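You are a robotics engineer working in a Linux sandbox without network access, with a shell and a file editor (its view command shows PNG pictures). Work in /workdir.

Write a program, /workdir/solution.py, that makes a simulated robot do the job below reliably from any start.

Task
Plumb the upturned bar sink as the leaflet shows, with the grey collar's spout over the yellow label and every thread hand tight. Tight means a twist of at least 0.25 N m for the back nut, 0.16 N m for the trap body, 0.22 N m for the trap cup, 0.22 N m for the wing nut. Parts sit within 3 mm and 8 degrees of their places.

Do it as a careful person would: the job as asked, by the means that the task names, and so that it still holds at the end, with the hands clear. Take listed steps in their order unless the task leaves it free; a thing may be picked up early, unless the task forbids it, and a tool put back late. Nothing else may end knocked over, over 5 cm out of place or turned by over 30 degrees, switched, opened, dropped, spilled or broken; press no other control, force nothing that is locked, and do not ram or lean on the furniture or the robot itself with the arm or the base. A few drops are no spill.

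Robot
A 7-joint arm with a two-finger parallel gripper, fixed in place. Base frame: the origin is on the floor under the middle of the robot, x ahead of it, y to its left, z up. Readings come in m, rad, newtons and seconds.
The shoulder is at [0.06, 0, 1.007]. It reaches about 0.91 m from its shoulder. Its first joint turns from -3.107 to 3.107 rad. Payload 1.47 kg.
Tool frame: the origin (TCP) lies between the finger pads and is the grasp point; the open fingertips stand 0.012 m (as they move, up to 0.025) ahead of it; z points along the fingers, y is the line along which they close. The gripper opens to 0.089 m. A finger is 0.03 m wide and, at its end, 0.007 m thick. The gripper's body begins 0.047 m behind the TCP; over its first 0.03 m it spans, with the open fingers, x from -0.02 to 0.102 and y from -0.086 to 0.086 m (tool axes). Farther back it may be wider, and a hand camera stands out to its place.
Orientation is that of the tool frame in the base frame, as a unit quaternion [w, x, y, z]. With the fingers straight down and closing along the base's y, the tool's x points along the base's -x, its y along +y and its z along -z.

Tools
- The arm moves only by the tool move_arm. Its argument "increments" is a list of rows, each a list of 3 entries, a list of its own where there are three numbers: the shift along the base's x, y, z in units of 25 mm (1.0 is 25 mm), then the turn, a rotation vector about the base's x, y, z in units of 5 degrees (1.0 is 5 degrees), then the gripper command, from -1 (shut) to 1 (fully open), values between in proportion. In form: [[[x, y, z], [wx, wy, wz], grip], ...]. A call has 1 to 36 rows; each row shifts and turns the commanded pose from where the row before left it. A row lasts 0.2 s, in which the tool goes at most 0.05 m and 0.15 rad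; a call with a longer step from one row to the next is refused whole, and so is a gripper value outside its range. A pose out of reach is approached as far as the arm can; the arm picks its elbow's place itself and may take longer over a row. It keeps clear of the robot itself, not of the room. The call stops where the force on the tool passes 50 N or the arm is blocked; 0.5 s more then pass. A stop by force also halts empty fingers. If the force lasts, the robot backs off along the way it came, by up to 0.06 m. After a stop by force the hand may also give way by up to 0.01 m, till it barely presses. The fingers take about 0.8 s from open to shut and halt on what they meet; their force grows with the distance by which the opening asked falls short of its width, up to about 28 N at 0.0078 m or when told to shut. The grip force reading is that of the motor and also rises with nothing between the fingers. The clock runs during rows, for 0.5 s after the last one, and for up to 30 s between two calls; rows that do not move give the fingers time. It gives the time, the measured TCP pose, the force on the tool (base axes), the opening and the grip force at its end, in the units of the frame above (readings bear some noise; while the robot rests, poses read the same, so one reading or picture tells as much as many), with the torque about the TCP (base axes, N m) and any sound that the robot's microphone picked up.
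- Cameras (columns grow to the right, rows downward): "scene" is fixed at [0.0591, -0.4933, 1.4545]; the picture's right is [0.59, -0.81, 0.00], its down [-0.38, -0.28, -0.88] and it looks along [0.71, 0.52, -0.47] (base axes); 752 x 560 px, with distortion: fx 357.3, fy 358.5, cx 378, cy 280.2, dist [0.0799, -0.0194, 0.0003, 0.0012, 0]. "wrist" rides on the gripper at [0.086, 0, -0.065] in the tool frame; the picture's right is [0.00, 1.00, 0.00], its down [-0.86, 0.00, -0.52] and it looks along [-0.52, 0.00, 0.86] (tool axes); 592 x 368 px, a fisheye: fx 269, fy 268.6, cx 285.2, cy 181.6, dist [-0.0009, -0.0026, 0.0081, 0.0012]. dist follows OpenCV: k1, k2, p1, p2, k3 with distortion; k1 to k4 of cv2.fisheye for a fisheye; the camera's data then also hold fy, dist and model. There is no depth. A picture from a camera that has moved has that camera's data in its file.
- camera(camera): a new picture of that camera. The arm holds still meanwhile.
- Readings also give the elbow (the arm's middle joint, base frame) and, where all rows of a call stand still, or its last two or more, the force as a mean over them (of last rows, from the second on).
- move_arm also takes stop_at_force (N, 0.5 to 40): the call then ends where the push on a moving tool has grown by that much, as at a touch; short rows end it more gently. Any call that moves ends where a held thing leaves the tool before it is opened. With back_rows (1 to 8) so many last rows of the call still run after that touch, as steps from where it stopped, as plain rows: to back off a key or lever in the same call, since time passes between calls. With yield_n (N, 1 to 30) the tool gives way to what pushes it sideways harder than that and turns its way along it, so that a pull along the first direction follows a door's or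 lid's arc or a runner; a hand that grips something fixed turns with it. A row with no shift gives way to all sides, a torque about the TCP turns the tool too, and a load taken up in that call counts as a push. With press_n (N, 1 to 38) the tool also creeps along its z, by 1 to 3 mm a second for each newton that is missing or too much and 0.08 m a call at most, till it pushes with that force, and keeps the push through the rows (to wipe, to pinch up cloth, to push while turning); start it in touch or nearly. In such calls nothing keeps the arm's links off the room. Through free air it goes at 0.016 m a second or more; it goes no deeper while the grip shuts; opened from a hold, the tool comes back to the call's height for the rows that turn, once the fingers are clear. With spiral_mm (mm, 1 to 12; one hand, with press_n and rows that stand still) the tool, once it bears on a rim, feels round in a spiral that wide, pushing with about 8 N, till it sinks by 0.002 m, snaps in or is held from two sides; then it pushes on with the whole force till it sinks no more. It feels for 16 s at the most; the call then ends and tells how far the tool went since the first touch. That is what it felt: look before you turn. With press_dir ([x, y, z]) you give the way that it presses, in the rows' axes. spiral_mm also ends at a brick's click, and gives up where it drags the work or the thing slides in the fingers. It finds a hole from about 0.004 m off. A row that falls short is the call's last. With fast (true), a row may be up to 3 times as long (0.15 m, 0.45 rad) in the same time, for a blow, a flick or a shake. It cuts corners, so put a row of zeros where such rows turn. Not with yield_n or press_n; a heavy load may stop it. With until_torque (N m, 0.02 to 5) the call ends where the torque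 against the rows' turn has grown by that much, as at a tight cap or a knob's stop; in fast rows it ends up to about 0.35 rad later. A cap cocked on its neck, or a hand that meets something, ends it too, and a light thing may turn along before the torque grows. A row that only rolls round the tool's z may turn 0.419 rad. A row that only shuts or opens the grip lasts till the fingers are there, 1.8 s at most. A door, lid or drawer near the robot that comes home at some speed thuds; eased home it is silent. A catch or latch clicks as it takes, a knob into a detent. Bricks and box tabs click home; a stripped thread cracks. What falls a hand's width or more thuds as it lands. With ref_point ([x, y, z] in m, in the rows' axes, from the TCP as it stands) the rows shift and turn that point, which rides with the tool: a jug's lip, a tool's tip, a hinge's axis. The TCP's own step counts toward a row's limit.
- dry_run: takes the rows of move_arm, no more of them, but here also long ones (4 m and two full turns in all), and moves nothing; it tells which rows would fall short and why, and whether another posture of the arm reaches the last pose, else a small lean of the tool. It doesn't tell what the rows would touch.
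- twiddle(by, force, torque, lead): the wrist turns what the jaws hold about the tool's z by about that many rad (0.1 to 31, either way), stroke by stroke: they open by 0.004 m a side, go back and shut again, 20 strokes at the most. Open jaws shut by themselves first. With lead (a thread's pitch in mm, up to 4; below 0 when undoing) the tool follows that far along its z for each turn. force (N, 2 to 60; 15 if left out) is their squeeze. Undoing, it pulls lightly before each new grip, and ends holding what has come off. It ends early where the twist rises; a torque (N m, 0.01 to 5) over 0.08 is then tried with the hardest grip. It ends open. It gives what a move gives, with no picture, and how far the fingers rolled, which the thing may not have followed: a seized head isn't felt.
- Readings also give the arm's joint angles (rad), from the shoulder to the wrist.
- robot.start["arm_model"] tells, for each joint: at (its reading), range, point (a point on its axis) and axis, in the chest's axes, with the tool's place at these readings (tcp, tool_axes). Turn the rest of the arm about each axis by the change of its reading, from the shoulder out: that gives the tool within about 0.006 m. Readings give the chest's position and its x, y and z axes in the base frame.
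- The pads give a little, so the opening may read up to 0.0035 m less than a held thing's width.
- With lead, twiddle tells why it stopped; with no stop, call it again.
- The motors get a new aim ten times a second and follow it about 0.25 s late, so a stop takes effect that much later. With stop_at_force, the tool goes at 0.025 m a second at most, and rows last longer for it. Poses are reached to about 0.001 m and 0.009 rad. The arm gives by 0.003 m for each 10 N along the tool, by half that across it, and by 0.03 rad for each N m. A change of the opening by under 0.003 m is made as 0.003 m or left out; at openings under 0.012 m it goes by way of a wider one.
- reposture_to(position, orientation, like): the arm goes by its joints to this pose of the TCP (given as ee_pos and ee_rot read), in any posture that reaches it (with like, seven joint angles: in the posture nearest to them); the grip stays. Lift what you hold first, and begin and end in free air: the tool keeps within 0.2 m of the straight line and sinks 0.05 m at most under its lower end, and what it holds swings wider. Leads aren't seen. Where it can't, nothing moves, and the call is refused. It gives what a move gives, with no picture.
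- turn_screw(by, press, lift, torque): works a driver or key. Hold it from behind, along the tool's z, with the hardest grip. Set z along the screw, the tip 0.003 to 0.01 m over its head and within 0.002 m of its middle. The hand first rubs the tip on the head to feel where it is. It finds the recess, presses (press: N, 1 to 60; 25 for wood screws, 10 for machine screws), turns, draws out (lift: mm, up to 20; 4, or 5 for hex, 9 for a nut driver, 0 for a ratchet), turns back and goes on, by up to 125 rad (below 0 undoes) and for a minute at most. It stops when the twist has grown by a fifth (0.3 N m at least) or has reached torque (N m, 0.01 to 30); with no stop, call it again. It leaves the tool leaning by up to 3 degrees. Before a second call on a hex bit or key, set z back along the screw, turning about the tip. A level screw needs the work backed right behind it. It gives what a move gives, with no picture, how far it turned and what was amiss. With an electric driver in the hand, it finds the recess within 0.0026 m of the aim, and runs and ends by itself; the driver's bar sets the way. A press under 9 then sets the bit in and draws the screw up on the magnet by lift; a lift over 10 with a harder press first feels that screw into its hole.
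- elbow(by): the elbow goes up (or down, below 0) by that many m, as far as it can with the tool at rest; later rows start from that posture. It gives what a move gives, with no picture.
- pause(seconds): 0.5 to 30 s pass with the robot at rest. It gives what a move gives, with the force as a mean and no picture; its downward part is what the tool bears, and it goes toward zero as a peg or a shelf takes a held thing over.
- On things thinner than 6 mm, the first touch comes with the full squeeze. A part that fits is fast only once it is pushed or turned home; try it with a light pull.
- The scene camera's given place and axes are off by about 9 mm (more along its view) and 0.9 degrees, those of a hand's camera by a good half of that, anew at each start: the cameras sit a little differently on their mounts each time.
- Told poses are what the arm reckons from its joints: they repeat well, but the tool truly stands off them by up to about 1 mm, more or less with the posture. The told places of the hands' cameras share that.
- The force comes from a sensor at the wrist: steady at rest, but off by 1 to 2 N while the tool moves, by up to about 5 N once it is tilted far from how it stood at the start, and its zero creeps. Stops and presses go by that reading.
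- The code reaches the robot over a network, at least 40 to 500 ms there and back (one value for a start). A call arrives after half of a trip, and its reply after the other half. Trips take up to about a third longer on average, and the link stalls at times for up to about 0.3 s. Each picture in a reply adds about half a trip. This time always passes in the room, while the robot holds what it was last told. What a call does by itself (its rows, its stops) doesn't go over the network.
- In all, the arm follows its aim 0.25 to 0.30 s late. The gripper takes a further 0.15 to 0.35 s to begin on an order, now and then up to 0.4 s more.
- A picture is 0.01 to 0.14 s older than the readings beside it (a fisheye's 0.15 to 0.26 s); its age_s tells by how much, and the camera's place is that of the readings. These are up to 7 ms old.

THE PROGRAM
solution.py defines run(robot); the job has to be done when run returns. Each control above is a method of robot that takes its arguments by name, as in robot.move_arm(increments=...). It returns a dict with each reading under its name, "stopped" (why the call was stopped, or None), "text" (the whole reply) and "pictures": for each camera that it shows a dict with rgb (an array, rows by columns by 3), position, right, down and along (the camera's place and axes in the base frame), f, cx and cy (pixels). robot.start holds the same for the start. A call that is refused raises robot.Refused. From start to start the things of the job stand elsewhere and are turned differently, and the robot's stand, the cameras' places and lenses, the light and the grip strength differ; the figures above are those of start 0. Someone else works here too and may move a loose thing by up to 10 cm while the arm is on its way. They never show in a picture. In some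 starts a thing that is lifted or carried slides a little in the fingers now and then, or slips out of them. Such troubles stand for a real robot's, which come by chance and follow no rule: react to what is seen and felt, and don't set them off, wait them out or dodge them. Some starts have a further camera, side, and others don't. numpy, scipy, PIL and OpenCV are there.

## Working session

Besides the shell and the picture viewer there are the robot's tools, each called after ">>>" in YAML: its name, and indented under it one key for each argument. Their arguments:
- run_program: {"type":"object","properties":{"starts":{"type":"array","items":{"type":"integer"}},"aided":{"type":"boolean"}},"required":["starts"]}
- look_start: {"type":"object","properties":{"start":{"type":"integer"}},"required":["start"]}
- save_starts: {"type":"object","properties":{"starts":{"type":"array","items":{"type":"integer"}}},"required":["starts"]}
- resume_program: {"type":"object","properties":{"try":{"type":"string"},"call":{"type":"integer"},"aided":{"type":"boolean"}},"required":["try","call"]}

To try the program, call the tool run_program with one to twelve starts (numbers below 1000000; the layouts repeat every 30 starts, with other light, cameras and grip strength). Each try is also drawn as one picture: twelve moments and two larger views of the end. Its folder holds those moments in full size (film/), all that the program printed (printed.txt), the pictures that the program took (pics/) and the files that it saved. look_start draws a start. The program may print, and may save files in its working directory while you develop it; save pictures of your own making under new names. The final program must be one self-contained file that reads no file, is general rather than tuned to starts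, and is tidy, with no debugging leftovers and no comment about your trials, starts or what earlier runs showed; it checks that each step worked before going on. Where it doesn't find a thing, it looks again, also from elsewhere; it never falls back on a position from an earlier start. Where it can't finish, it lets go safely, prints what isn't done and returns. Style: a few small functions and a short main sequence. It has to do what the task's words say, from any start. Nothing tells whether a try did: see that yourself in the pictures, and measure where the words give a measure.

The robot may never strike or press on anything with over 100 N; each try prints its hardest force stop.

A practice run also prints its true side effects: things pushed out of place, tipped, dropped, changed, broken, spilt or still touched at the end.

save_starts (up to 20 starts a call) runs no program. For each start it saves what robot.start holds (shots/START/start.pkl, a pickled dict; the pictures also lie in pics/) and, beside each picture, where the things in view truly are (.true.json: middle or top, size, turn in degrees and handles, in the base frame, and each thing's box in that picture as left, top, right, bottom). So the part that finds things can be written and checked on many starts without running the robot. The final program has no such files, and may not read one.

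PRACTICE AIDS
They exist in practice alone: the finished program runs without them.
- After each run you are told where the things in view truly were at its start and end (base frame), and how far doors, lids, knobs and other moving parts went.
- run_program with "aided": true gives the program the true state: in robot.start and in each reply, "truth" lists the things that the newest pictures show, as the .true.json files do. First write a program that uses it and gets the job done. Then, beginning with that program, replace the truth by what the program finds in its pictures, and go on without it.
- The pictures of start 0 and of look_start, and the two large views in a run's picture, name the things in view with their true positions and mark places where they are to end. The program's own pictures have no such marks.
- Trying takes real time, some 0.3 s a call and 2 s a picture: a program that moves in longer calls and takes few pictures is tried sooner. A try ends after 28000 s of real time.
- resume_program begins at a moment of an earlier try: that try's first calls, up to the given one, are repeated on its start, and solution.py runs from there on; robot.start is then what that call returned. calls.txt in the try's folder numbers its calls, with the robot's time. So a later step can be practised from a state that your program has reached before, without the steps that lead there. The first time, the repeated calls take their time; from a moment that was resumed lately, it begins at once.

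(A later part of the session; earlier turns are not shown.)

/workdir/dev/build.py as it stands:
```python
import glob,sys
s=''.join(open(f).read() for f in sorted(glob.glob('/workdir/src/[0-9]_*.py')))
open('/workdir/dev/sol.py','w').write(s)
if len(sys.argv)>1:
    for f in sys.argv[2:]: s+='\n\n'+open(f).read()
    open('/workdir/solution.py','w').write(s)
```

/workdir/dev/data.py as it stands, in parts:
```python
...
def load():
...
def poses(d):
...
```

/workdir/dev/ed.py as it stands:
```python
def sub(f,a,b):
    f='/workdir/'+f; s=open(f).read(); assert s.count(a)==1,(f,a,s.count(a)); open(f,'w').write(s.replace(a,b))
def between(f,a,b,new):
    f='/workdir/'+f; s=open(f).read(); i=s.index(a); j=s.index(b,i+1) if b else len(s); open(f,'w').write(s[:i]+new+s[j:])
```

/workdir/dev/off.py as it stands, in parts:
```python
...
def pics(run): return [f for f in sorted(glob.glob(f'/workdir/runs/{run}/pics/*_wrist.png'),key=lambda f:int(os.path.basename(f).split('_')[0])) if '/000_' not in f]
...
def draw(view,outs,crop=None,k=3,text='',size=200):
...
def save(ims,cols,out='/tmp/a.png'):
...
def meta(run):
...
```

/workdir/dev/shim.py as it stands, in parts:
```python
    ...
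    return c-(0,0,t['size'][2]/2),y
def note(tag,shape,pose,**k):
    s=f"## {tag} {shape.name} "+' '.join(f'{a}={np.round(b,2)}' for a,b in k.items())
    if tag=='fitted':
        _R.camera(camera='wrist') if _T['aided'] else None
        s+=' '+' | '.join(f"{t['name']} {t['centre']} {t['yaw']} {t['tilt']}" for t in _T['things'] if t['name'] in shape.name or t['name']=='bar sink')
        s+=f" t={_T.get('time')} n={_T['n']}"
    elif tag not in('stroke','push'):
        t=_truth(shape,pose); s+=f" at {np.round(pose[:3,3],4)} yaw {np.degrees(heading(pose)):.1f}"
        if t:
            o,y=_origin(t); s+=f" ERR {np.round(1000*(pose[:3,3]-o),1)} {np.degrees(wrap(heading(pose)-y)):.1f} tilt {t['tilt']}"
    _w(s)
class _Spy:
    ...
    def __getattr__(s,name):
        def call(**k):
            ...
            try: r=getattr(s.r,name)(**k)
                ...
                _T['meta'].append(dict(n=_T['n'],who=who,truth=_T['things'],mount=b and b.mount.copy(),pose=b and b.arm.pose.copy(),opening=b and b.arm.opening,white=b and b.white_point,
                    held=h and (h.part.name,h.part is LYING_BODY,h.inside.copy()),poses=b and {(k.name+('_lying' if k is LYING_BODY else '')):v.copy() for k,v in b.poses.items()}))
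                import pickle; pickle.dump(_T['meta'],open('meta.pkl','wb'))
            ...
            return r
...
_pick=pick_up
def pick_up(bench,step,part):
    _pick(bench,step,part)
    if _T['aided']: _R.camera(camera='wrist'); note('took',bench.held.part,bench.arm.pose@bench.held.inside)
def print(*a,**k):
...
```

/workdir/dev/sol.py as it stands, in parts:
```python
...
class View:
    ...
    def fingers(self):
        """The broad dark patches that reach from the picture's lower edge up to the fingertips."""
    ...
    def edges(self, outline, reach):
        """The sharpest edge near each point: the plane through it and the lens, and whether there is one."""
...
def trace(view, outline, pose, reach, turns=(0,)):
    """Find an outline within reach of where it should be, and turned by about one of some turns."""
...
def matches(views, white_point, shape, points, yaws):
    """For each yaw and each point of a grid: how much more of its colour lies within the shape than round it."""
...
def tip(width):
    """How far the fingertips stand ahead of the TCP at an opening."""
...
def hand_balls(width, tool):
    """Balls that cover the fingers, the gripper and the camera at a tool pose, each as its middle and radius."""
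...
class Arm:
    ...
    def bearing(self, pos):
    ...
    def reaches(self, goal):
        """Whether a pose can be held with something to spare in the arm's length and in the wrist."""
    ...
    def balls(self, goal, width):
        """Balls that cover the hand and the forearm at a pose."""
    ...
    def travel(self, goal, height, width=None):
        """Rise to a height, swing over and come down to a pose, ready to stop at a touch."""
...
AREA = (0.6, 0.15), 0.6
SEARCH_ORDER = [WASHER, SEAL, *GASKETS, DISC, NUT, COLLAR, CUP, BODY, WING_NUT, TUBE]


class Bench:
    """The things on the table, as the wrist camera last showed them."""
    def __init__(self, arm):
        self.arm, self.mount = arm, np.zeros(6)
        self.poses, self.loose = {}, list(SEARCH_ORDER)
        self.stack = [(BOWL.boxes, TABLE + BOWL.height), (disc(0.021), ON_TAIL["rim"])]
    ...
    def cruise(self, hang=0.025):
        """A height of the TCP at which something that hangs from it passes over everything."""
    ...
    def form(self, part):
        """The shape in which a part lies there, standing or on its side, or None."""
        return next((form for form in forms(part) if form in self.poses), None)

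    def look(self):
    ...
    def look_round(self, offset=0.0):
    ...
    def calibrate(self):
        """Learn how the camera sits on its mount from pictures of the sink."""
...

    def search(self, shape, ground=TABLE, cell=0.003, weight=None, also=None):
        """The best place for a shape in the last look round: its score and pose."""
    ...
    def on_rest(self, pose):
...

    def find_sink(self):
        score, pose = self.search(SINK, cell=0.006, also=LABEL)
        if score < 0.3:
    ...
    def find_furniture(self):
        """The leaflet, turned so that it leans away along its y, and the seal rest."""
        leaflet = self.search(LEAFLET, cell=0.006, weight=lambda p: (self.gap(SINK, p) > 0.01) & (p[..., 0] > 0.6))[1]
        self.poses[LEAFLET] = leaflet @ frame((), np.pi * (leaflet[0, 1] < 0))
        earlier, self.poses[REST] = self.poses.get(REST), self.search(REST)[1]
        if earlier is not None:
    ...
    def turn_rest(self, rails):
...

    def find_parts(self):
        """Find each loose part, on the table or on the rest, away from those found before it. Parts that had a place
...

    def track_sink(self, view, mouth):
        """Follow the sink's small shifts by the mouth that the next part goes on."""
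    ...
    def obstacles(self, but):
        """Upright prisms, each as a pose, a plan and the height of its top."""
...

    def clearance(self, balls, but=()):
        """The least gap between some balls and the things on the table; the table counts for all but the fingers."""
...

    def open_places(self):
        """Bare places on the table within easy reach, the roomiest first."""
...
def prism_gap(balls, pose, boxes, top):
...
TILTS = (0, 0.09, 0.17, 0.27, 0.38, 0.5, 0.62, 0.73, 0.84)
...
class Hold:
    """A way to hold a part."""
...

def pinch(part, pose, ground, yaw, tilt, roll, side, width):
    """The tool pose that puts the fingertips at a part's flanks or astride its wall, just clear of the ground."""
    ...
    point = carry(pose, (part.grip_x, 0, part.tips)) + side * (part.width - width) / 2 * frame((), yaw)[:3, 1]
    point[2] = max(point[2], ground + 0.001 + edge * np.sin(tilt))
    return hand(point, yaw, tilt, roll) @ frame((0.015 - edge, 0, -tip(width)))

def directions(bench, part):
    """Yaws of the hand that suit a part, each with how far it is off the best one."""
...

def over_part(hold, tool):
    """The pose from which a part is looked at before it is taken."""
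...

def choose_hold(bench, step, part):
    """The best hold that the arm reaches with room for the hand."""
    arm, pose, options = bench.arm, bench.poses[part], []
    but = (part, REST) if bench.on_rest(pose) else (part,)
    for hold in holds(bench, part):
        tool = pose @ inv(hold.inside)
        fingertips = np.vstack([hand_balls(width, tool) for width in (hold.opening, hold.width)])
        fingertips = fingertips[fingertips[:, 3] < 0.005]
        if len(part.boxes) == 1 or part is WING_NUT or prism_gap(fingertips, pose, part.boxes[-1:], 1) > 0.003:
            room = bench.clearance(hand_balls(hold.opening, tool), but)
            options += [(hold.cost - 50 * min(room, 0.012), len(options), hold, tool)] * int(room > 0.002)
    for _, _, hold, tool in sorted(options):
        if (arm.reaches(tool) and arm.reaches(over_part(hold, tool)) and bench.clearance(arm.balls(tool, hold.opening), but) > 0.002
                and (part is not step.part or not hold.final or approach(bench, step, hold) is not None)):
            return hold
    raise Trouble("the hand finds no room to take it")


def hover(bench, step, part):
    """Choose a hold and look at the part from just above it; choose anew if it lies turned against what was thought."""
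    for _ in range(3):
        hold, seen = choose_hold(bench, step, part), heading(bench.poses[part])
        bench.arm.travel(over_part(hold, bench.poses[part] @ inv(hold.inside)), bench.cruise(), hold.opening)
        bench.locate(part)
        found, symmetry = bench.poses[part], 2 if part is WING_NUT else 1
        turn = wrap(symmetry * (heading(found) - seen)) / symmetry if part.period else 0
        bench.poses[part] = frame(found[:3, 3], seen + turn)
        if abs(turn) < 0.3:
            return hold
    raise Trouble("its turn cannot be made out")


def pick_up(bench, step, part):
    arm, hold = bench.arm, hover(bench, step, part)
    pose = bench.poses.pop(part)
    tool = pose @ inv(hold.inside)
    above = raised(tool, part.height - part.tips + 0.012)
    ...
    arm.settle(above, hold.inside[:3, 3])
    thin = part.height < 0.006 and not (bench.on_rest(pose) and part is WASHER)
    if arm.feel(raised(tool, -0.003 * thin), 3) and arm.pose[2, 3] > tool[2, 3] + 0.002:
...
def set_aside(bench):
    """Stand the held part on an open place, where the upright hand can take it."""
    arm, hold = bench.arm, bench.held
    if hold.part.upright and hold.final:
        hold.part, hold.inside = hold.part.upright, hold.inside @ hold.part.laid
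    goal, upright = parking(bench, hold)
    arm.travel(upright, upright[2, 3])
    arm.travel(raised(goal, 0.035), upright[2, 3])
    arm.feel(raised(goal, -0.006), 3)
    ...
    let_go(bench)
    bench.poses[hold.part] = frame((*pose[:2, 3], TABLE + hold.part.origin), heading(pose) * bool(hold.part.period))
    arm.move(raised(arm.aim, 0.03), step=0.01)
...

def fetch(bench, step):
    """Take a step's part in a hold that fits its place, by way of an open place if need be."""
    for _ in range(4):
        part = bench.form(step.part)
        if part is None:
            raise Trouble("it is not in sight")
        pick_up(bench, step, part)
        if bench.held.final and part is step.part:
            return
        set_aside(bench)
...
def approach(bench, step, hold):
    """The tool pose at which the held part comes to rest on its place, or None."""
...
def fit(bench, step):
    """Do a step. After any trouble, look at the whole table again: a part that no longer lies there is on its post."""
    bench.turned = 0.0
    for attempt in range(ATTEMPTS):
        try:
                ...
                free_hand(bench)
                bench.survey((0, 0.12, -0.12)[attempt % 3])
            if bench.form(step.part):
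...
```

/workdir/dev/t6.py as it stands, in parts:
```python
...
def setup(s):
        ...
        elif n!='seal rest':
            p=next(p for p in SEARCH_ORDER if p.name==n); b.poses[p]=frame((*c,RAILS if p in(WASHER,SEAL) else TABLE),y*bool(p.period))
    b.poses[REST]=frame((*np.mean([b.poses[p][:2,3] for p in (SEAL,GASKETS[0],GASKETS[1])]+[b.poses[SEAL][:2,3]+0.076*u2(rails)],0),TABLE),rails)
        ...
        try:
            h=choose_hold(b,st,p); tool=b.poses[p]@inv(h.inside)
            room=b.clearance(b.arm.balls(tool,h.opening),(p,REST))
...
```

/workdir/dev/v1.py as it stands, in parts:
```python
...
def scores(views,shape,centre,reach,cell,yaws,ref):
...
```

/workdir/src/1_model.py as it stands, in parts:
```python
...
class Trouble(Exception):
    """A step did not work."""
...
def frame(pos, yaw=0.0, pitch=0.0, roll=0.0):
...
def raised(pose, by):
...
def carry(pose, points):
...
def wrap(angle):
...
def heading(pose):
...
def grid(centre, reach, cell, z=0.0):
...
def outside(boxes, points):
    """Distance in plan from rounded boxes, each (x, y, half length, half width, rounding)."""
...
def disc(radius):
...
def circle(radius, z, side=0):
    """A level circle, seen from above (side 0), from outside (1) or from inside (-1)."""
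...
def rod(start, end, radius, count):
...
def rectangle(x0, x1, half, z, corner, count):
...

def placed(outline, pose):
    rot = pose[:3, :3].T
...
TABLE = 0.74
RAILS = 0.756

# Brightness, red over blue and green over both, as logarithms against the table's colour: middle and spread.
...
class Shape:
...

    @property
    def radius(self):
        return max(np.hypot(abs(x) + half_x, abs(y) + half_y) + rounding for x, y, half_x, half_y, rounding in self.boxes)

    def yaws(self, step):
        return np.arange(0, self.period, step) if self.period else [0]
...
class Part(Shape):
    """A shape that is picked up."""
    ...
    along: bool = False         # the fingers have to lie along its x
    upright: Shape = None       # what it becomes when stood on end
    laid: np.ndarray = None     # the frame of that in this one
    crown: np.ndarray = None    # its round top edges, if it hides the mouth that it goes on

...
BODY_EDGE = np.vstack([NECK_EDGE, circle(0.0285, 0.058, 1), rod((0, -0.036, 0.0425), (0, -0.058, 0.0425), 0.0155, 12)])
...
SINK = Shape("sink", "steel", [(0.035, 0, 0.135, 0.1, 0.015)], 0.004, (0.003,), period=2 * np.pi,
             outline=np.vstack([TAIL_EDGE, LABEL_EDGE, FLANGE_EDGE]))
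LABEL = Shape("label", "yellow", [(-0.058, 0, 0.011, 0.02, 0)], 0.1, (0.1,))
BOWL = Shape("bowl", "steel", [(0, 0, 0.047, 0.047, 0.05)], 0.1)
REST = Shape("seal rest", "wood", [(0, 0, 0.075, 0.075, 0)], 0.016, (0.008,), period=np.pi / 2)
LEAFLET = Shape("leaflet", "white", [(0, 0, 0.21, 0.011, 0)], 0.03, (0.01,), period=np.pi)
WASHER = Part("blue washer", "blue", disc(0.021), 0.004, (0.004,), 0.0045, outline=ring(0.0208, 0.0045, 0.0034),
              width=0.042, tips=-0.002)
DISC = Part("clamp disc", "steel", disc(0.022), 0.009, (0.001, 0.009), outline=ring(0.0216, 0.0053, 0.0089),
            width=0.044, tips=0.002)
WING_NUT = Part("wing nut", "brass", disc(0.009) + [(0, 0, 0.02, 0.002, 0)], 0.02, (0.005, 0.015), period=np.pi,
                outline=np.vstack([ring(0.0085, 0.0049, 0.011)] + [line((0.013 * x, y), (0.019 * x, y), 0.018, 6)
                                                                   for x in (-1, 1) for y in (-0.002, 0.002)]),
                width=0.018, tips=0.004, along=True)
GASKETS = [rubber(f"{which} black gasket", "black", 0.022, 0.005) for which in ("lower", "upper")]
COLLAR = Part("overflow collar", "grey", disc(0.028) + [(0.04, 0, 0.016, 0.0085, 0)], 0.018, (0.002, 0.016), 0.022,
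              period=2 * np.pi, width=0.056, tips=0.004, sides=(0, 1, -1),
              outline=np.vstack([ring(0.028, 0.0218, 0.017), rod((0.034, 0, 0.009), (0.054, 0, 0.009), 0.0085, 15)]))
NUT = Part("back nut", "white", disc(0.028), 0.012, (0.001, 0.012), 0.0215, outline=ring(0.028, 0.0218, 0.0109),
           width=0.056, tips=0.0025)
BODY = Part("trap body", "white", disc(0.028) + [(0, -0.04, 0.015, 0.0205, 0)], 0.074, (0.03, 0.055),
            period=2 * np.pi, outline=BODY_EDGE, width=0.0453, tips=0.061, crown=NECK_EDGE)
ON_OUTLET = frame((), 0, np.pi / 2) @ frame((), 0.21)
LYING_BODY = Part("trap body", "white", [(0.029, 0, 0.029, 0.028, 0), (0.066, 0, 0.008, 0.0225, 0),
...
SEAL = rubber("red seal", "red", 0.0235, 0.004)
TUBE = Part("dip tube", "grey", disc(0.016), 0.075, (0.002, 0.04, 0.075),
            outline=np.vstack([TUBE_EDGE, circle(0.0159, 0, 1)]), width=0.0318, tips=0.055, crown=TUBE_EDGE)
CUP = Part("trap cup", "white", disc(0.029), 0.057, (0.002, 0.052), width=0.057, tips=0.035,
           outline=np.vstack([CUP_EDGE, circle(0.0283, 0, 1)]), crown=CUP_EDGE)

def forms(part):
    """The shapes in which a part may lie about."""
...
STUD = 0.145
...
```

```bash
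cd /workdir; python3 - <<'E'
import sys; sys.path.insert(0,'/workdir/dev')
from off import *
import glob,os
def meta2(run):
    M=pickle.load(open(f'/workdir/runs/{run}/meta.pkl','rb')); F=pics(run)
    return M,F
for r in (2,5,12):
    M,F=meta2(f'038_start{r}'); print(len(M),len(F),[m['n'] for m in M][-14:],[os.path.basename(f)[:3] for f in F][-14:])
ims=[]
for r in (2,3,5,6,9,12):
    M,F=meta2(f'038_start{r}')
    k=max(i for i,m in enumerate(M) if 'survey' in m['who'] or 'look_round' in m['who'] or m['pose'][2,3]>1.03)
    n=len(M)-k-1
    for m,f in list(zip(M[-n:],F[-n:]))[::3][:4]:
        ims.append(Image.open(f).crop((190,30,400,240)).resize((300,300),Image.BICUBIC))
save(ims,5)
E
```

```text
41 47 [138, 141, 144, 147, 150, 153, 156, 159, 163, 169, 177, 183, 187, 191] ['172', '176', '179', '182', '185', '189', '192', '195', '200', '207', '216', '222', '227', '232']
40 46 [120, 123, 126, 129, 132, 135, 140, 150, 156, 160, 164, 168, 172, 176] ['153', '156', '159', '162', '166', '169', '175', '186', '193', '198', '202', '207', '211', '216']
44 51 [163, 166, 169, 172, 175, 178, 181, 185, 189, 193, 197, 201, 205, 209] ['201', '204', '207', '210', '214', '217', '220', '225', '229', '234', '238', '243', '247', '251']
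```

View /tmp/a.png

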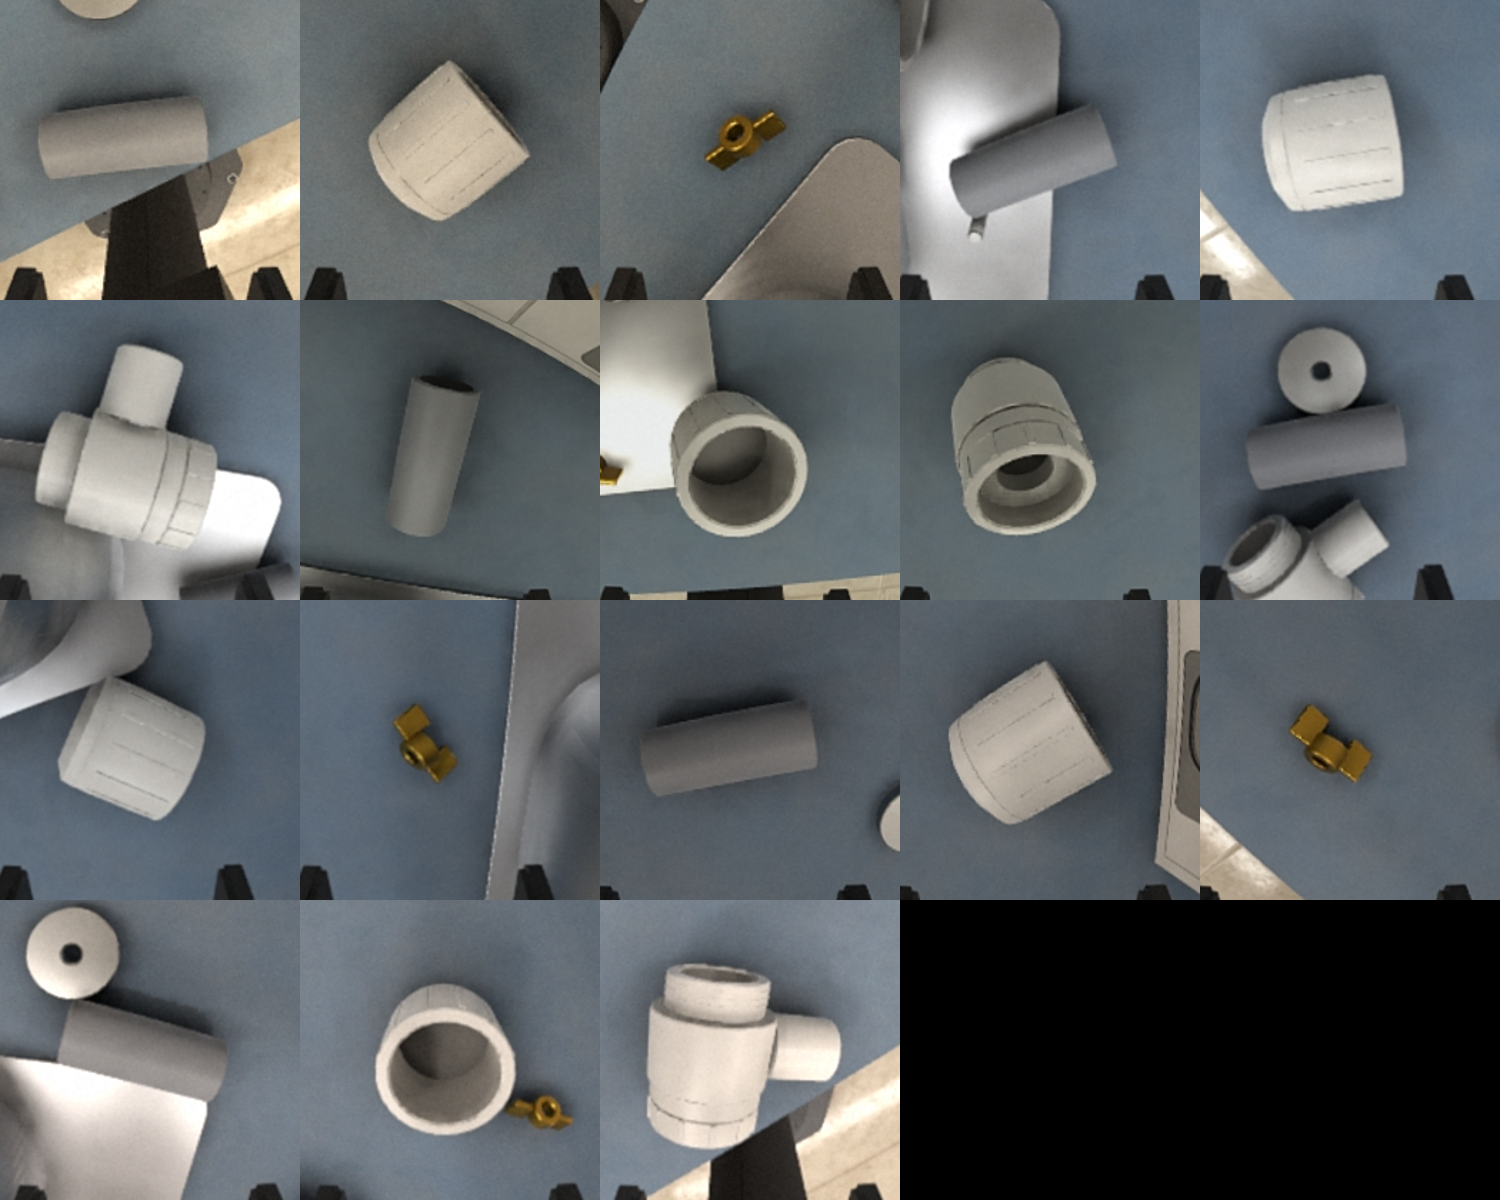

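```bash
cd /workdir; cat > /tmp/p.py <<'E'
from ed import *
M,S,A,B,P,F=['src/'+n+'.py' for n in ('1_model','2_sight','3_arm','4_bench','5_pick','6_fit')]
sub(M,'''def placed(outline, pose):''','''def barrel(radius, foot, top):
    """The flanks and the ends of a cylinder that is seen from the side."""
    return np.vstack([circle(radius, foot, 1), circle(radius, top, 1), rod((0, 0, foot + 0.003), (0, 0, top - 0.003), radius, 15)])


def placed(outline, pose):''')
sub(M,'''    upright: Shape = None       # what it becomes when stood on end
    laid: np.ndarray = None     # the frame of that in this one
''','''    becomes: Shape = None       # if it is not upright: what it is once the hand has tipped it
    laid: np.ndarray = None     # the frame of that in this one
    tilt: float = 0.0           # of the hand that takes it for that
''')
between(M,'ON_OUTLET = ','SEAL = ','')
between(M,'''def forms(part):''','STUD = ','''def leaning(lean, spin=0.0, foot=()):
    """The frame of a part that is spun about its axis and leans towards x."""
    return frame(foot, 0, lean) @ frame((), spin)


def fallen(part, lie, edges, boxes, origin, height, laid=None, **hold):
    """A part as it lies when it is not upright; unless laid says otherwise, the hand tips it the whole way back."""
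    hold = dict(period=2 * np.pi, along=True, width=part.width, becomes=part) | hold
    return Part(part.name, part.colour, boxes, height, outline=placed(edges, lie), origin=origin,
                laid=lie if laid is None else laid, **hold)


def lying_body(side):
    boxes = [(0.029, 0, 0.029, 0.028, 0), (0.066, 0, 0.008, 0.0225, 0), (0.0425, 0.045 * side, 0.015, 0.0155, 0)]
    return fallen(BODY, leaning(np.pi / 2, np.pi / 2 + 1.36 * side), BODY_SIDE, boxes, 0.028, 0.029, tips=-0.011, grip_x=0.076)


def upside_down(lying, height, edges):
    """A round part with its open foot up; the hand lays it on its side."""
    return Part(lying.name, "white", disc(0.029), height, (0.6 * height, height), outline=edges, width=0.057,
                tips=height - 0.024, becomes=lying, laid=leaning(1.3, 0, (0, 0, height)))


BODY_SIDE = np.vstack([BODY_EDGE, rod((0, 0, 0.003), (0, 0, 0.03), 0.028, 12)])
WING_SIDE = np.vstack([placed(np.vstack([circle(0.0085, 0), circle(0.0049, 0)]), leaning(np.pi))]
                      + [placed(rectangle(*span, 0.0062, 0.002, 0.001, 8), frame((0, 0, 0.0135), 0, 0, np.pi / 2))
                         for span in ((-0.0198, -0.0085), (0.0085, 0.0198))])
LYING_BODY = lying_body(-1)
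LYING_CUP = fallen(CUP, leaning(np.pi / 2), np.vstack([barrel(0.0285, 0, 0.05), circle(0.0235, 0.057, 1)]),
                   [(0.026, 0, 0.026, 0.0285, 0), (0.054, 0, 0.003, 0.025, 0)], 0.0285, 0.029, leaning(1.38), tips=-0.011, grip_x=0.05)

# The ways in which a part may lie about, the usual one first.
FORMS = {part: [part] for part in (WASHER, SEAL, *GASKETS, DISC, NUT, COLLAR)} | {
    CUP: [CUP, LYING_CUP, upside_down(LYING_CUP, 0.057, np.vstack([circle(0.0285, 0.057), circle(0.023, 0.057)]))],
    BODY: [LYING_BODY, BODY, lying_body(1),
           fallen(BODY, leaning(0.68, np.pi / 2), BODY_SIDE, [(0.028, 0, 0.036, 0.022, 0.006)], 0.018, 0.055,
                  levels=(0.015, 0.035), width=0.057, tips=0.024, grip_x=0.03),
           upside_down(LYING_BODY, 0.076, np.vstack([circle(0.0275, 0.076), circle(0.022, 0.076)]))],
    WING_NUT: [WING_NUT, fallen(WING_NUT, leaning(2.23, np.pi / 2), WING_SIDE, [(0.003, 0, 0.007, 0.009, 0), (0.0105, 0, 0.006, 0.02, 0)],
                                0.014, 0.008, leaning(1.63, np.pi / 2), levels=(-0.005,), width=0.04, tips=-0.012, grip_x=0.008, tilt=-0.35)],
    TUBE: [TUBE, fallen(TUBE, leaning(np.pi / 2, 0, (-0.0375, 0, 0)), barrel(0.0159, 0, 0.075), [(0, 0, 0.0375, 0.016, 0)],
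                        0.016, 0.016, period=np.pi, tips=-0.009, grip_x=0.033)],
}

''')
sub(M,"RAILS = 0.756\n","FLANGE = 0.743\nRAILS = 0.756\n")
between(B,'SEARCH_ORDER =','class Bench','\n\n')
sub(B,"self.poses, self.loose = {}, list(SEARCH_ORDER)","self.poses, self.loose, self.ghosts = {}, list(FORMS), []")
sub(B,'''        """The shape in which a part lies there, standing or on its side, or None."""
        return next((form for form in forms(part) if form in self.poses), None)''','''        """The form in which a part lies there, or None."""
        return next((form for form in FORMS[part] if form in self.poses), None)''')
between(B,'    def search(self','    def find_sink','''    def search(self, shape, weight, ground=TABLE, area=AREA, cell=0.003, also=None):
        """The best place for a shape in the last look round: its score and pose."""
        points, yaws = grid(*area, cell, ground + shape.origin), shape.yaws(0.05 if cell > 0.004 else 0.1)
        return best_match(sum(matches(self.views, self.white_point, s, points, yaws) for s in (shape, also) if s) * weight(points), points, yaws)

    def gap(self, shape, points):
        return outside(shape.boxes, carry(inv(self.poses[shape]), points))

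''')
sub(B,"score, pose = self.search(SINK, cell=0.006, also=LABEL)","score, pose = self.search(SINK, lambda p: 1, cell=0.006, also=LABEL)")
sub(B,"self.search(LEAFLET, cell=0.006, weight=lambda p: (self.gap(SINK, p) > 0.01) & (p[..., 0] > 0.6))[1]","self.search(LEAFLET, lambda p: (self.gap(SINK, p) > 0.01) & (p[..., 0] > 0.6), cell=0.006)[1]")
sub(B,"self.search(REST)[1]","self.search(REST, lambda p: 1)[1]")
between(B,'    def find_parts(self','    def track_sink(','''    def grounds(self, form, lost):
        """Where a form may lie, each as a height, an area and a weight for the places in it."""
        def off_posts(points):
            return outside(disc(0.04) + [(STUD, 0, 0, 0, 0.028)], carry(inv(self.poses[SINK]), points)) > 0

        def off_bowl(points):
            return outside(BOWL.boxes, carry(inv(self.poses[SINK]), points))

        yield TABLE, AREA, lambda p: (self.gap(REST, p) > 0) & (self.gap(SINK, p) > 0.008 * (not lost))
        if lost or form.height < 0.006:
            yield RAILS, (self.poses[REST][:2, 3], 0.18), lambda p: self.gap(REST, p) < 0
        if lost:
            round_sink = self.poses[SINK][:2, 3], 0.3
            yield FLANGE, round_sink, lambda p: 0.7 * off_posts(p) * (self.gap(SINK, p) < 0) * (off_bowl(p) > 0.01)
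            yield TABLE + BOWL.height, round_sink, lambda p: 0.7 * off_posts(p) * (off_bowl(p) < -0.015)

    def free(self, points):
        """Whether places lie within reach, before the leaflet and away from the parts found so far."""
        behind = carry(inv(self.poses[LEAFLET]), points)
        hidden = (abs(behind[..., 0]) < 0.22) & (behind[..., 1] > 0)
        taken = np.any([self.gap(shape, points) < 0.008 for shape in self.poses if shape not in (SINK, REST)], axis=0)
        return ~hidden & ~taken & (norm(points[..., :2] - self.arm.pivots[0, :2], axis=-1) < 0.9)

    def find_parts(self, lost):
        """Find each loose part. Those that had a place come first and are rather looked for there. A lost part comes
        last and is looked for in every form and on top of things, but less where it has just been missed."""
        known = {part: (form, self.poses.pop(form)[:3, 3]) for part in self.loose if (form := self.form(part))}
        for part in sorted(self.loose, key=lambda part: (part is lost, part not in known)):
            usual, place = known.get(part, (FORMS[part][0], 0))

            def trust(points):
                missed = np.any([norm(points[..., :2] - ghost, axis=-1) < 0.025 for ghost in self.ghosts], axis=0)
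                return self.free(points) * (1 + 0.7 * (norm(points - place, axis=-1) < 0.012)) * (1 - 0.7 * missed * (part is lost))

            options = [(*self.search(form, lambda p: trust(p) * weight(p), ground, area), form)
                       for form in (FORMS[part] if part is lost else [usual]) for ground, area, weight in self.grounds(form, part is lost)]
            score, pose, form = max(options, key=lambda option: option[0])
            note("survey", form, pose, score=score)
            if score > 0.15:
                self.poses[form] = pose
            elif part is lost:
                self.ghosts = []

    def survey(self, offset, lost):
        self.look_round(offset)
        self.find_sink()
        if not self.mount.any():
            self.calibrate()
        first = REST not in self.poses
        self.find_furniture()
        self.find_parts(lost)
        if first and all(part in self.poses for part in GASKETS):
            between = self.poses[GASKETS[0]] - self.poses[GASKETS[1]]
            self.turn_rest(np.arctan2(between[1, 3], between[0, 3]))

    def locate(self, part):
        """Look closely at a part under the hand: in which form and where does it lie?"""
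        view, thought = self.look(), self.form(part)
        pose = self.poses.pop(thought)
        middle, ground = carry(pose, thought.middle)[:2], pose[2, 3] - thought.origin
        options = [(*recognise(view, self.white_point, form, middle, ground), form) for form in FORMS[part]]
        score, share, pose, form = max(options, key=lambda o: o[1] * min(o[0], 0.3) * (1.2 if o[3] is thought else 1))
        note("locate", form, pose, score=score, share=share, form=FORMS[part].index(form), all=[o[:2] for o in options])
        if score < 0.15 or share < 0.3:
            self.ghosts.append(middle)
            raise Trouble("it is not where it was seen")
        self.poses[form] = pose

''')
between(B,'    def clearance(','    def open_places','''    def clearance(self, balls, but=(), ground=TABLE):
        """The least gap between some balls and the things that stand higher than a ground; the table counts for all
        but the fingers."""
        over_table = (balls[:, 2] - balls[:, 3] - TABLE)[balls[:, 3] > 0.02]
        gaps = [prism_gap(balls, pose, boxes, top) for pose, boxes, top in self.obstacles(but) if top > ground + 0.002]
        return min(over_table.min(initial=1), *gaps)

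''')
sub(M,'''    def yaws(self''','''    @property
    def middle(self):
        return np.array([*self.boxes[0][:2], 0])

    def yaws(self''')
open('/workdir/'+S,'a').write('''

def best_match(scores, points, yaws):
    yaw, *cell = np.unravel_index(scores.argmax(), scores.shape)
    return scores.max(), frame(points[tuple(cell)], yaws[yaw])


def recognise(view, white_point, form, middle, ground):
    """Fit a form near a place, by its colour and then by its edges. Gives how well each fits, and the pose."""
    points, yaws = grid(middle, 0.07 + form.radius, 0.002, ground + form.origin), form.yaws(0.1)
    near = [norm(points[..., :2] + carry(frame((), yaw), form.middle)[:2] - middle, axis=-1) < 0.025 for yaw in yaws]
    score, pose = best_match(matches([view], white_point, form, points, yaws) * near, points, yaws)
    pivot = frame(form.middle)
    outline, pose = placed(form.outline, inv(pivot)), pose @ pivot
    turns = np.arange(-0.15, 0.16, 0.03) if form.period else [0]
    if form.height > 0.025 or form.becomes:
        pose, turns = trace(view, outline, pose, 0.018)[0], form.yaws(0.05)
    pose, share = trace(view, outline, pose, 0.007, turns)
    return score, share, pose @ inv(pivot)
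''')
# pick
sub(P,"point[2] = max(point[2], ground + 0.001 + edge * np.sin(tilt))","point[2] = max(point[2], ground + 0.001 + edge * abs(np.sin(tilt)) + (width / 2 + 0.015) * abs(np.sin(roll)))")
between(P,'def directions(','def over_part(','''def directions(bench, part, on_rails):
    """Yaws of the hand that suit a part, each with how far it is off the best one."""
    pose, rails = bench.poses[part], heading(bench.poses[REST])
    if part.along:
        axis, slants = heading(pose), (0,) if part.becomes else (0, -0.4, 0.4, -0.8, 0.8)
    elif on_rails and part is WASHER:
        axis, slants = rails, (0, -0.12, 0.12)
    else:
        yaws = bench.arm.bearing(pose[:3, 3]) + np.arange(-2.8, 2.9, 0.2)
        return [(yaw, 0) for yaw in yaws if not on_rails or abs(np.sin(yaw - rails)) > 0.55]
    return [(axis + flip + slant, abs(slant)) for flip, slant in product((0, np.pi), slants)]


def holds(bench, part, ground):
    """The ways to take a part where it lies, each with its tool pose."""
    on_rails = abs(ground - RAILS) < 0.001
    ground -= 0.008 * (on_rails and part is WASHER)
    rolls = (0, -0.13, 0.13, -0.26, 0.26, -0.45, 0.45) if part.becomes and part.along else (0,)
    for (yaw, slant), tilt, roll, side in product(directions(bench, part, on_rails), {part.tilt, *TILTS}, rolls, part.sides):
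        pose = alike(part, bench.poses[part], yaw)
        width = part.width / 2 - np.sqrt(part.bore ** 2 - 0.015 ** 2) if side else part.width
        opening = 0.05 if slant > 0.2 else width + (0.01 if side else 0.012 if part is WING_NUT else 0.015)
        final = (tilt <= 0.17 if part is WASHER else tilt == part.tilt) and slant < 0.2 and bool(side) == part.soft
        if part.becomes:
            final = final and np.cos(yaw - heading(pose)) > 0
        wrist = abs(wrap(yaw - bench.arm.bearing(pose[:3, 3])))
        cost = 2 * (not final) + abs(tilt) * (1 + 4 * part.soft) + slant + abs(roll) + 0.25 * abs(side) + 0.05 * wrist
        if part is COLLAR:
            cost += 0.2 * abs(np.sin(yaw - heading(pose)))
        tool = pinch(part, pose, ground, yaw, tilt, roll, side, width)
        if carry(tool, (0, 0, tip(width)))[2] < pose[2, 3] + part.tips + 0.008:
            yield Hold(part, inv(tool) @ pose, width, opening, final, cost), tool


''')
sub(P,'''def pinch(''','''def alike(part, pose, yaw):
    """Of the poses in which a part looks the same, the one that is turned nearest to a yaw."""
    turn = yaw - heading(pose)
    return pose @ frame((), part.period * round(turn / part.period) if part.period else turn)


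def pinch(''')
between(P,'def choose_hold(','    tool = pose @ inv(hold.inside)\n    above','''def choose_hold(bench, step, part):
    """The best hold that the arm reaches with room for the hand, and its tool pose."""
    arm, pose, options = bench.arm, bench.poses[part], []
    ground = pose[2, 3] - part.origin
    for hold, tool in holds(bench, part, ground):
        fingertips = np.vstack([hand_balls(width, tool) for width in (hold.opening, hold.width)])
        fingertips = fingertips[fingertips[:, 3] < 0.005]
        if step.part not in (COLLAR, BODY) or len(part.boxes) == 1 or prism_gap(fingertips, pose, part.boxes[-1:], 1) > 0.003:
            room = bench.clearance(hand_balls(hold.opening, tool), (part,), ground)
            options += [(hold.cost - 50 * min(room, 0.012), len(options), hold, tool)] * int(room > 0.002)
    for _, _, hold, tool in sorted(options):
        if (arm.reaches(tool) and arm.reaches(over_part(hold, tool))
                and bench.clearance(arm.balls(tool, hold.opening), (part,), ground) > 0.002
                and (part is not step.part or not hold.final or approach(bench, step, hold) is not None)):
            return hold, tool
    raise Trouble("the hand finds no room to take it")


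def hover(bench, step):
    """Choose a hold and look at the part from just above it; choose anew if it lies otherwise than was thought."""
    for _ in range(4):
        hold, tool = choose_hold(bench, step, bench.form(step.part))
        bench.arm.travel(over_part(hold, tool), bench.cruise(), hold.opening)
        bench.locate(step.part)
        if hold.part in bench.poses:
            thought = heading(tool @ hold.inside)
            bench.poses[hold.part] = alike(hold.part, bench.poses[hold.part], thought)
            if abs(wrap(heading(bench.poses[hold.part]) - thought)) < 0.3:
                return hold
    raise Trouble("it cannot be made out")


def pick_up(bench, step):
    arm, hold = bench.arm, hover(bench, step)
    part, pose = hold.part, bench.poses.pop(hold.part)
''')
sub(P,"thin = part.height < 0.006 and not (bench.on_rest(pose) and part is WASHER)","thin = part.height < 0.006 and tool[2, 3] - tip(hold.width) > pose[2, 3]")
between(P,'    if hold.part.upright and hold.final:','    goal, upright','''    if hold.part.becomes and hold.final:
        hold.part, hold.inside, hold.final = hold.part.becomes, hold.inside @ hold.part.laid, False
''')
sub(P,"arm.travel(raised(goal, 0.035), upright[2, 3])","arm.travel(raised(goal, 0.05), upright[2, 3])")
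sub(P,"heading(pose) * bool(hold.part.period))","heading(pose))")
between(P,'def fetch(',None,'''def fetch(bench, step):
    """Take a step's part in a hold that fits its place, by way of open places if need be."""
    for _ in range(5):
        pick_up(bench, step)
        if bench.held.final and bench.held.part is step.part:
            return
        set_aside(bench)
    raise Trouble("no hold fits its place")
''')
sub(F,"bench.survey((0, 0.12, -0.12)[attempt % 3])","bench.survey((0, 0.12, -0.12)[attempt % 3], step.part if attempt else None)")
sub(F,"    bench.turned = 0.0\n","    bench.turned, bench.ghosts = 0.0, []\n")
sub('dev/shim.py','''def pick_up(bench,step,part):
    _pick(bench,step,part)''','''def pick_up(bench,step):
    _pick(bench,step)''')
sub('dev/shim.py',"poses=b and {(k.name+('_lying' if k is LYING_BODY else '')):v.copy() for k,v in b.poses.items()}","poses=b and {(k.name,_form(k)):v.copy() for k,v in b.poses.items()}")
sub('dev/shim.py',"held=h and (h.part.name,h.part is LYING_BODY,h.inside.copy())","held=h and (h.part.name,_form(h.part),h.inside.copy())")
sub('dev/shim.py',"def note(","def _form(k): return next((f.index(k) for f in FORMS.values() if k in f),0)\ndef note(")
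sub('dev/shim.py',"f'{a}={np.round(b,2)}'","f'{a}={np.round(b,2).tolist()}'")
sub('dev/t6.py',"SEARCH_ORDER","FORMS")
sub('dev/t6.py',"h=choose_hold(b,st,p); tool=b.poses[p]@inv(h.inside)","h,tool=choose_hold(b,st,p)")
E
cd dev; PYTHONPATH=. python3 /tmp/p.py && python3 build.py && cat > t9.py <<'E'
# recognition of fallen forms on the hover pictures of the drop experiment
from off import *
import time
ims=[]
for r in sys.argv[1:]:
    M=pickle.load(open(f'/workdir/runs/038_start{r}/meta.pkl','rb')); F=pics(f'038_start{r}')
    k=max(i for i,m in enumerate(M) if m['pose'][2,3]>1.03); n=len(M)-k-1
    for m,f in zip(M[-n:],F[-n:]):
        m['file']=f; v=view(m)
        c=[t for t in m['truth'] if t['name'] in('dip tube','trap cup','wing nut','trap body')]
        if not c: continue
        t=min(c,key=lambda t:norm(np.array(t['centre'][:2])-m['pose'][:2,3]))
        if norm(np.array(t['centre'][:2])-m['pose'][:2,3])>0.035: continue
        part=next(p for p in FORMS if p.name==t['name']); t0=time.time()
        o=[recognise(v,m['white'],fo,np.array(t['centre'][:2])+(0.004,-0.004),TABLE) for fo in FORMS[part]]
        i=int(np.argmax([x[1]*min(x[0],0.3) for x in o])); fo=FORMS[part][i]
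        print(r,m['n'],t['name'],t['tilt'],t['yaw'],'->',i,' '.join(f'{x[0]:.2f}/{x[1]:.2f}' for x in o),np.round(1000*(carry(o[i][2],fo.middle)[:2]-t['centre'][:2])),round(np.degrees(heading(o[i][2]))),f'{time.time()-t0:.1f}s',flush=True)
        ims.append(draw(v,[placed(fo.outline,o[i][2])],k=1.25 if part is not WING_NUT else 2.5,size=160 if part is not WING_NUT else 80,text=f"{r} {m['n']} {i}"))
save(ims,8,f'/tmp/a{sys.argv[1]}.png')
E
(python3 t9.py 2 3 4 5 > /tmp/o1 2>&1 & python3 t9.py 6 9 10 12 > /tmp/o2 2>&1; wait); cat /tmp/o1 /tmp/o2
```

```text
2 159 dip tube 90 158.0 -> 1 0.26/0.24 0.65/0.79 [-0. -0.] 68 0.3s
2 163 dip tube 90 158.0 -> 1 0.45/0.15 0.70/0.79 [ 0. -0.] 68 0.3s
2 169 trap cup 90 93.0 -> 1 0.54/0.31 0.67/0.31 0.58/0.27 [4. 1.] 180 0.6s
2 177 trap cup 90 93.0 -> 1 0.55/0.31 0.67/0.38 0.58/0.27 [ 2. -1.] -177 0.6s
2 183 trap cup 90 93.0 -> 1 0.49/0.28 0.77/0.37 0.64/0.23 [ 2. -0.] -179 0.6s
2 187 wing nut 128 68.0 -> 1 0.24/0.39 0.20/0.67 [-3.  2.] -20 0.5s
2 191 wing nut 128 68.0 -> 1 0.18/0.40 0.25/0.63 [-3.  1.] -22 0.5s
3 122 dip tube 89 23.0 -> 1 0.24/0.20 0.57/0.65 [-1. -0.] 114 0.3s
3 126 dip tube 89 23.0 -> 1 0.25/0.23 0.59/0.58 [ 0. -1.] -68 0.3s
3 130 trap cup 90 69.0 -> 1 0.47/0.32 0.70/0.46 0.58/0.32 [ 0. -1.] 158 0.6s
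3 134 trap cup 90 69.0 -> 1 0.49/0.21 0.58/0.39 0.59/0.21 [ 2. -0.] 160 0.6s
3 138 wing nut 128 -24.0 -> 1 0.21/0.33 0.29/0.67 [3. 9.] 90 0.5s
3 142 wing nut 128 -24.0 -> 1 0.23/0.41 0.31/0.46 [1. 3.] -108 0.5s
3 147 trap body 92 -2.0 -> 0 0.49/0.60 0.47/0.25 0.49/0.37 0.40/0.20 0.30/0.20 [-18.  -5.] 80 2.4s
3 153 trap body 92 -2.0 -> 0 0.53/0.55 0.45/0.28 0.46/0.38 0.40/0.22 0.34/0.28 [-16.  -6.] 81 2.3s
3 158 trap body 92 -2.0 -> 2 0.56/0.51 0.52/0.27 0.51/0.56 0.45/0.22 0.31/0.28 [-19.  20.] -99 2.3s
4 154 dip tube 90 147.0 -> 1 0.23/0.15 0.71/0.71 [0. 2.] 57 0.2s
4 162 dip tube 90 147.0 -> 1 0.40/0.16 0.72/0.84 [0. 2.] 57 0.2s
4 170 dip tube 90 147.0 -> 1 0.39/0.17 0.76/0.88 [0. 2.] 57 0.2s
4 179 trap cup 90 -176.0 -> 1 0.43/0.27 0.51/0.33 0.47/0.19 [ 1. -1.] 91 0.5s
5 140 dip tube 90 90.0 -> 1 0.38/0.13 0.65/0.89 [ 0. -1.] 0 0.2s
5 150 dip tube 90 90.0 -> 1 0.20/0.18 0.62/0.80 [-0. -1.] 0 0.2s
5 156 dip tube 90 90.0 -> 1 0.50/0.14 0.72/0.68 [-0. -0.] 0 0.2s
5 160 trap cup 167 126.0 -> 0 0.26/0.43 0.30/0.35 0.25/0.28 [-6. -3.] 0 0.5s
5 164 trap cup 167 126.0 -> 1 0.22/0.30 0.36/0.38 0.21/0.38 [-2. -4.] -111 0.6s
5 168 trap cup 167 126.0 -> 2 0.18/0.52 0.23/0.29 0.19/0.64 [ 1. -6.] 0 0.6s
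5 172 trap body 156 -81.0 -> 0 0.51/0.41 0.56/0.24 0.52/0.37 0.52/0.35 0.54/0.34 [2. 2.] -178 2.4s
5 176 trap body 156 -81.0 -> 2 0.50/0.38 0.52/0.27 0.49/0.44 0.48/0.32 0.50/0.24 [-2. -5.] -158 2.4s
6 134 dip tube 90 -16.0 -> 1 0.23/0.21 0.72/0.61 [-1. -1.] 74 0.2s
6 138 dip tube 90 -16.0 -> 1 0.38/0.17 0.73/0.76 [-0. -0.] 74 0.3s
6 144 trap cup 89 52.0 -> 1 0.42/0.39 0.56/0.42 0.46/0.26 [ 1. -1.] 142 0.6s
6 152 trap cup 89 52.0 -> 1 0.45/0.30 0.60/0.51 0.54/0.27 [ 2. -1.] 142 0.6s
6 158 trap cup 89 52.0 -> 1 0.43/0.32 0.66/0.39 0.55/0.31 [ 2. -3.] 139 0.6s
6 162 wing nut 128 128.0 -> 1 0.18/0.38 0.19/0.57 [-4. -3.] 39 0.5s
6 166 wing nut 128 128.0 -> 1 0.24/0.37 0.22/0.57 [-4. -2.] 38 0.5s
6 170 trap body 90 -82.0 -> 0 0.65/0.68 0.53/0.28 0.57/0.44 0.63/0.20 0.41/0.25 [-11.  15.] 7 2.4s
6 174 trap body 90 -82.0 -> 0 0.68/0.62 0.56/0.24 0.61/0.55 0.69/0.19 0.48/0.27 [-11.  15.] 7 2.2s
9 180 dip tube 90 168.0 -> 1 0.25/0.15 0.68/0.76 [-0.  0.] -102 0.2s
9 185 dip tube 90 168.0 -> 1 0.34/0.17 0.61/0.75 [-0.  0.] -102 0.2s
9 192 trap cup 90 -59.0 -> 1 0.54/0.26 0.66/0.40 0.56/0.28 [2. 2.] 35 0.5s
9 200 trap cup 90 -59.0 -> 1 0.55/0.27 0.62/0.35 0.58/0.25 [ 3. -0.] -149 0.6s
9 207 trap cup 90 -59.0 -> 1 0.49/0.27 0.73/0.40 0.62/0.23 [3. 1.] -149 0.6s
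9 212 wing nut 128 -79.0 -> 1 0.21/0.30 0.20/0.60 [-3. -1.] 12 0.5s
9 216 wing nut 128 -79.0 -> 1 0.18/0.28 0.16/0.54 [-3. -1.] 12 0.5s
10 123 dip tube 90 147.0 -> 1 0.37/0.12 0.71/0.82 [0. 0.] 57 0.2s
10 127 dip tube 90 147.0 -> 1 0.24/0.18 0.57/0.76 [ 0. -0.] 57 0.3s
10 131 trap cup 0 167.0 -> 0 0.61/0.72 0.64/0.32 0.67/0.23 [ 0. -0.] 0 0.6s
10 135 trap cup 0 167.0 -> 0 0.60/0.75 0.62/0.23 0.67/0.23 [0. 0.] 0 0.6s
10 139 wing nut 128 -58.0 -> 1 0.24/0.31 0.29/0.72 [7. 6.] 57 0.5s
10 143 wing nut 128 -58.0 -> 1 0.23/0.37 0.30/0.62 [3. 2.] -145 0.5s
10 147 trap body 90 -24.0 -> 0 0.61/0.61 0.50/0.18 0.50/0.52 0.48/0.21 0.35/0.26 [-18.  -0.] 65 2.4s
10 151 trap body 90 -24.0 -> 0 0.65/0.55 0.54/0.27 0.60/0.37 0.59/0.21 0.46/0.27 [-17.  -0.] 65 2.3s
12 181 dip tube 90 -7.0 -> 1 0.22/0.16 0.64/0.72 [0. 0.] -97 0.2s
12 185 dip tube 90 -7.0 -> 1 0.21/0.19 0.44/0.79 [0. 0.] 83 0.3s
12 189 trap cup 180 -57.0 -> 2 0.22/0.41 0.20/0.31 0.23/0.82 [ 1. -0.] 0 0.6s
12 193 trap cup 180 -57.0 -> 2 0.26/0.36 0.26/0.35 0.28/0.90 [0. 0.] 0 0.6s
12 197 wing nut 128 146.0 -> 1 0.27/0.35 0.30/0.63 [6. 7.] 71 0.5s
12 201 wing nut 128 146.0 -> 1 0.29/0.51 0.44/0.70 [3. 3.] -120 0.5s
12 205 trap body 90 -134.0 -> 0 0.65/0.52 0.48/0.23 0.56/0.40 0.62/0.19 0.46/0.19 [ 5. 17.] -44 2.3s
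12 209 trap body 90 -134.0 -> 2 0.63/0.62 0.50/0.22 0.58/0.63 0.64/0.17 0.42/0.24 [19. -5.] 137 2.4s
```

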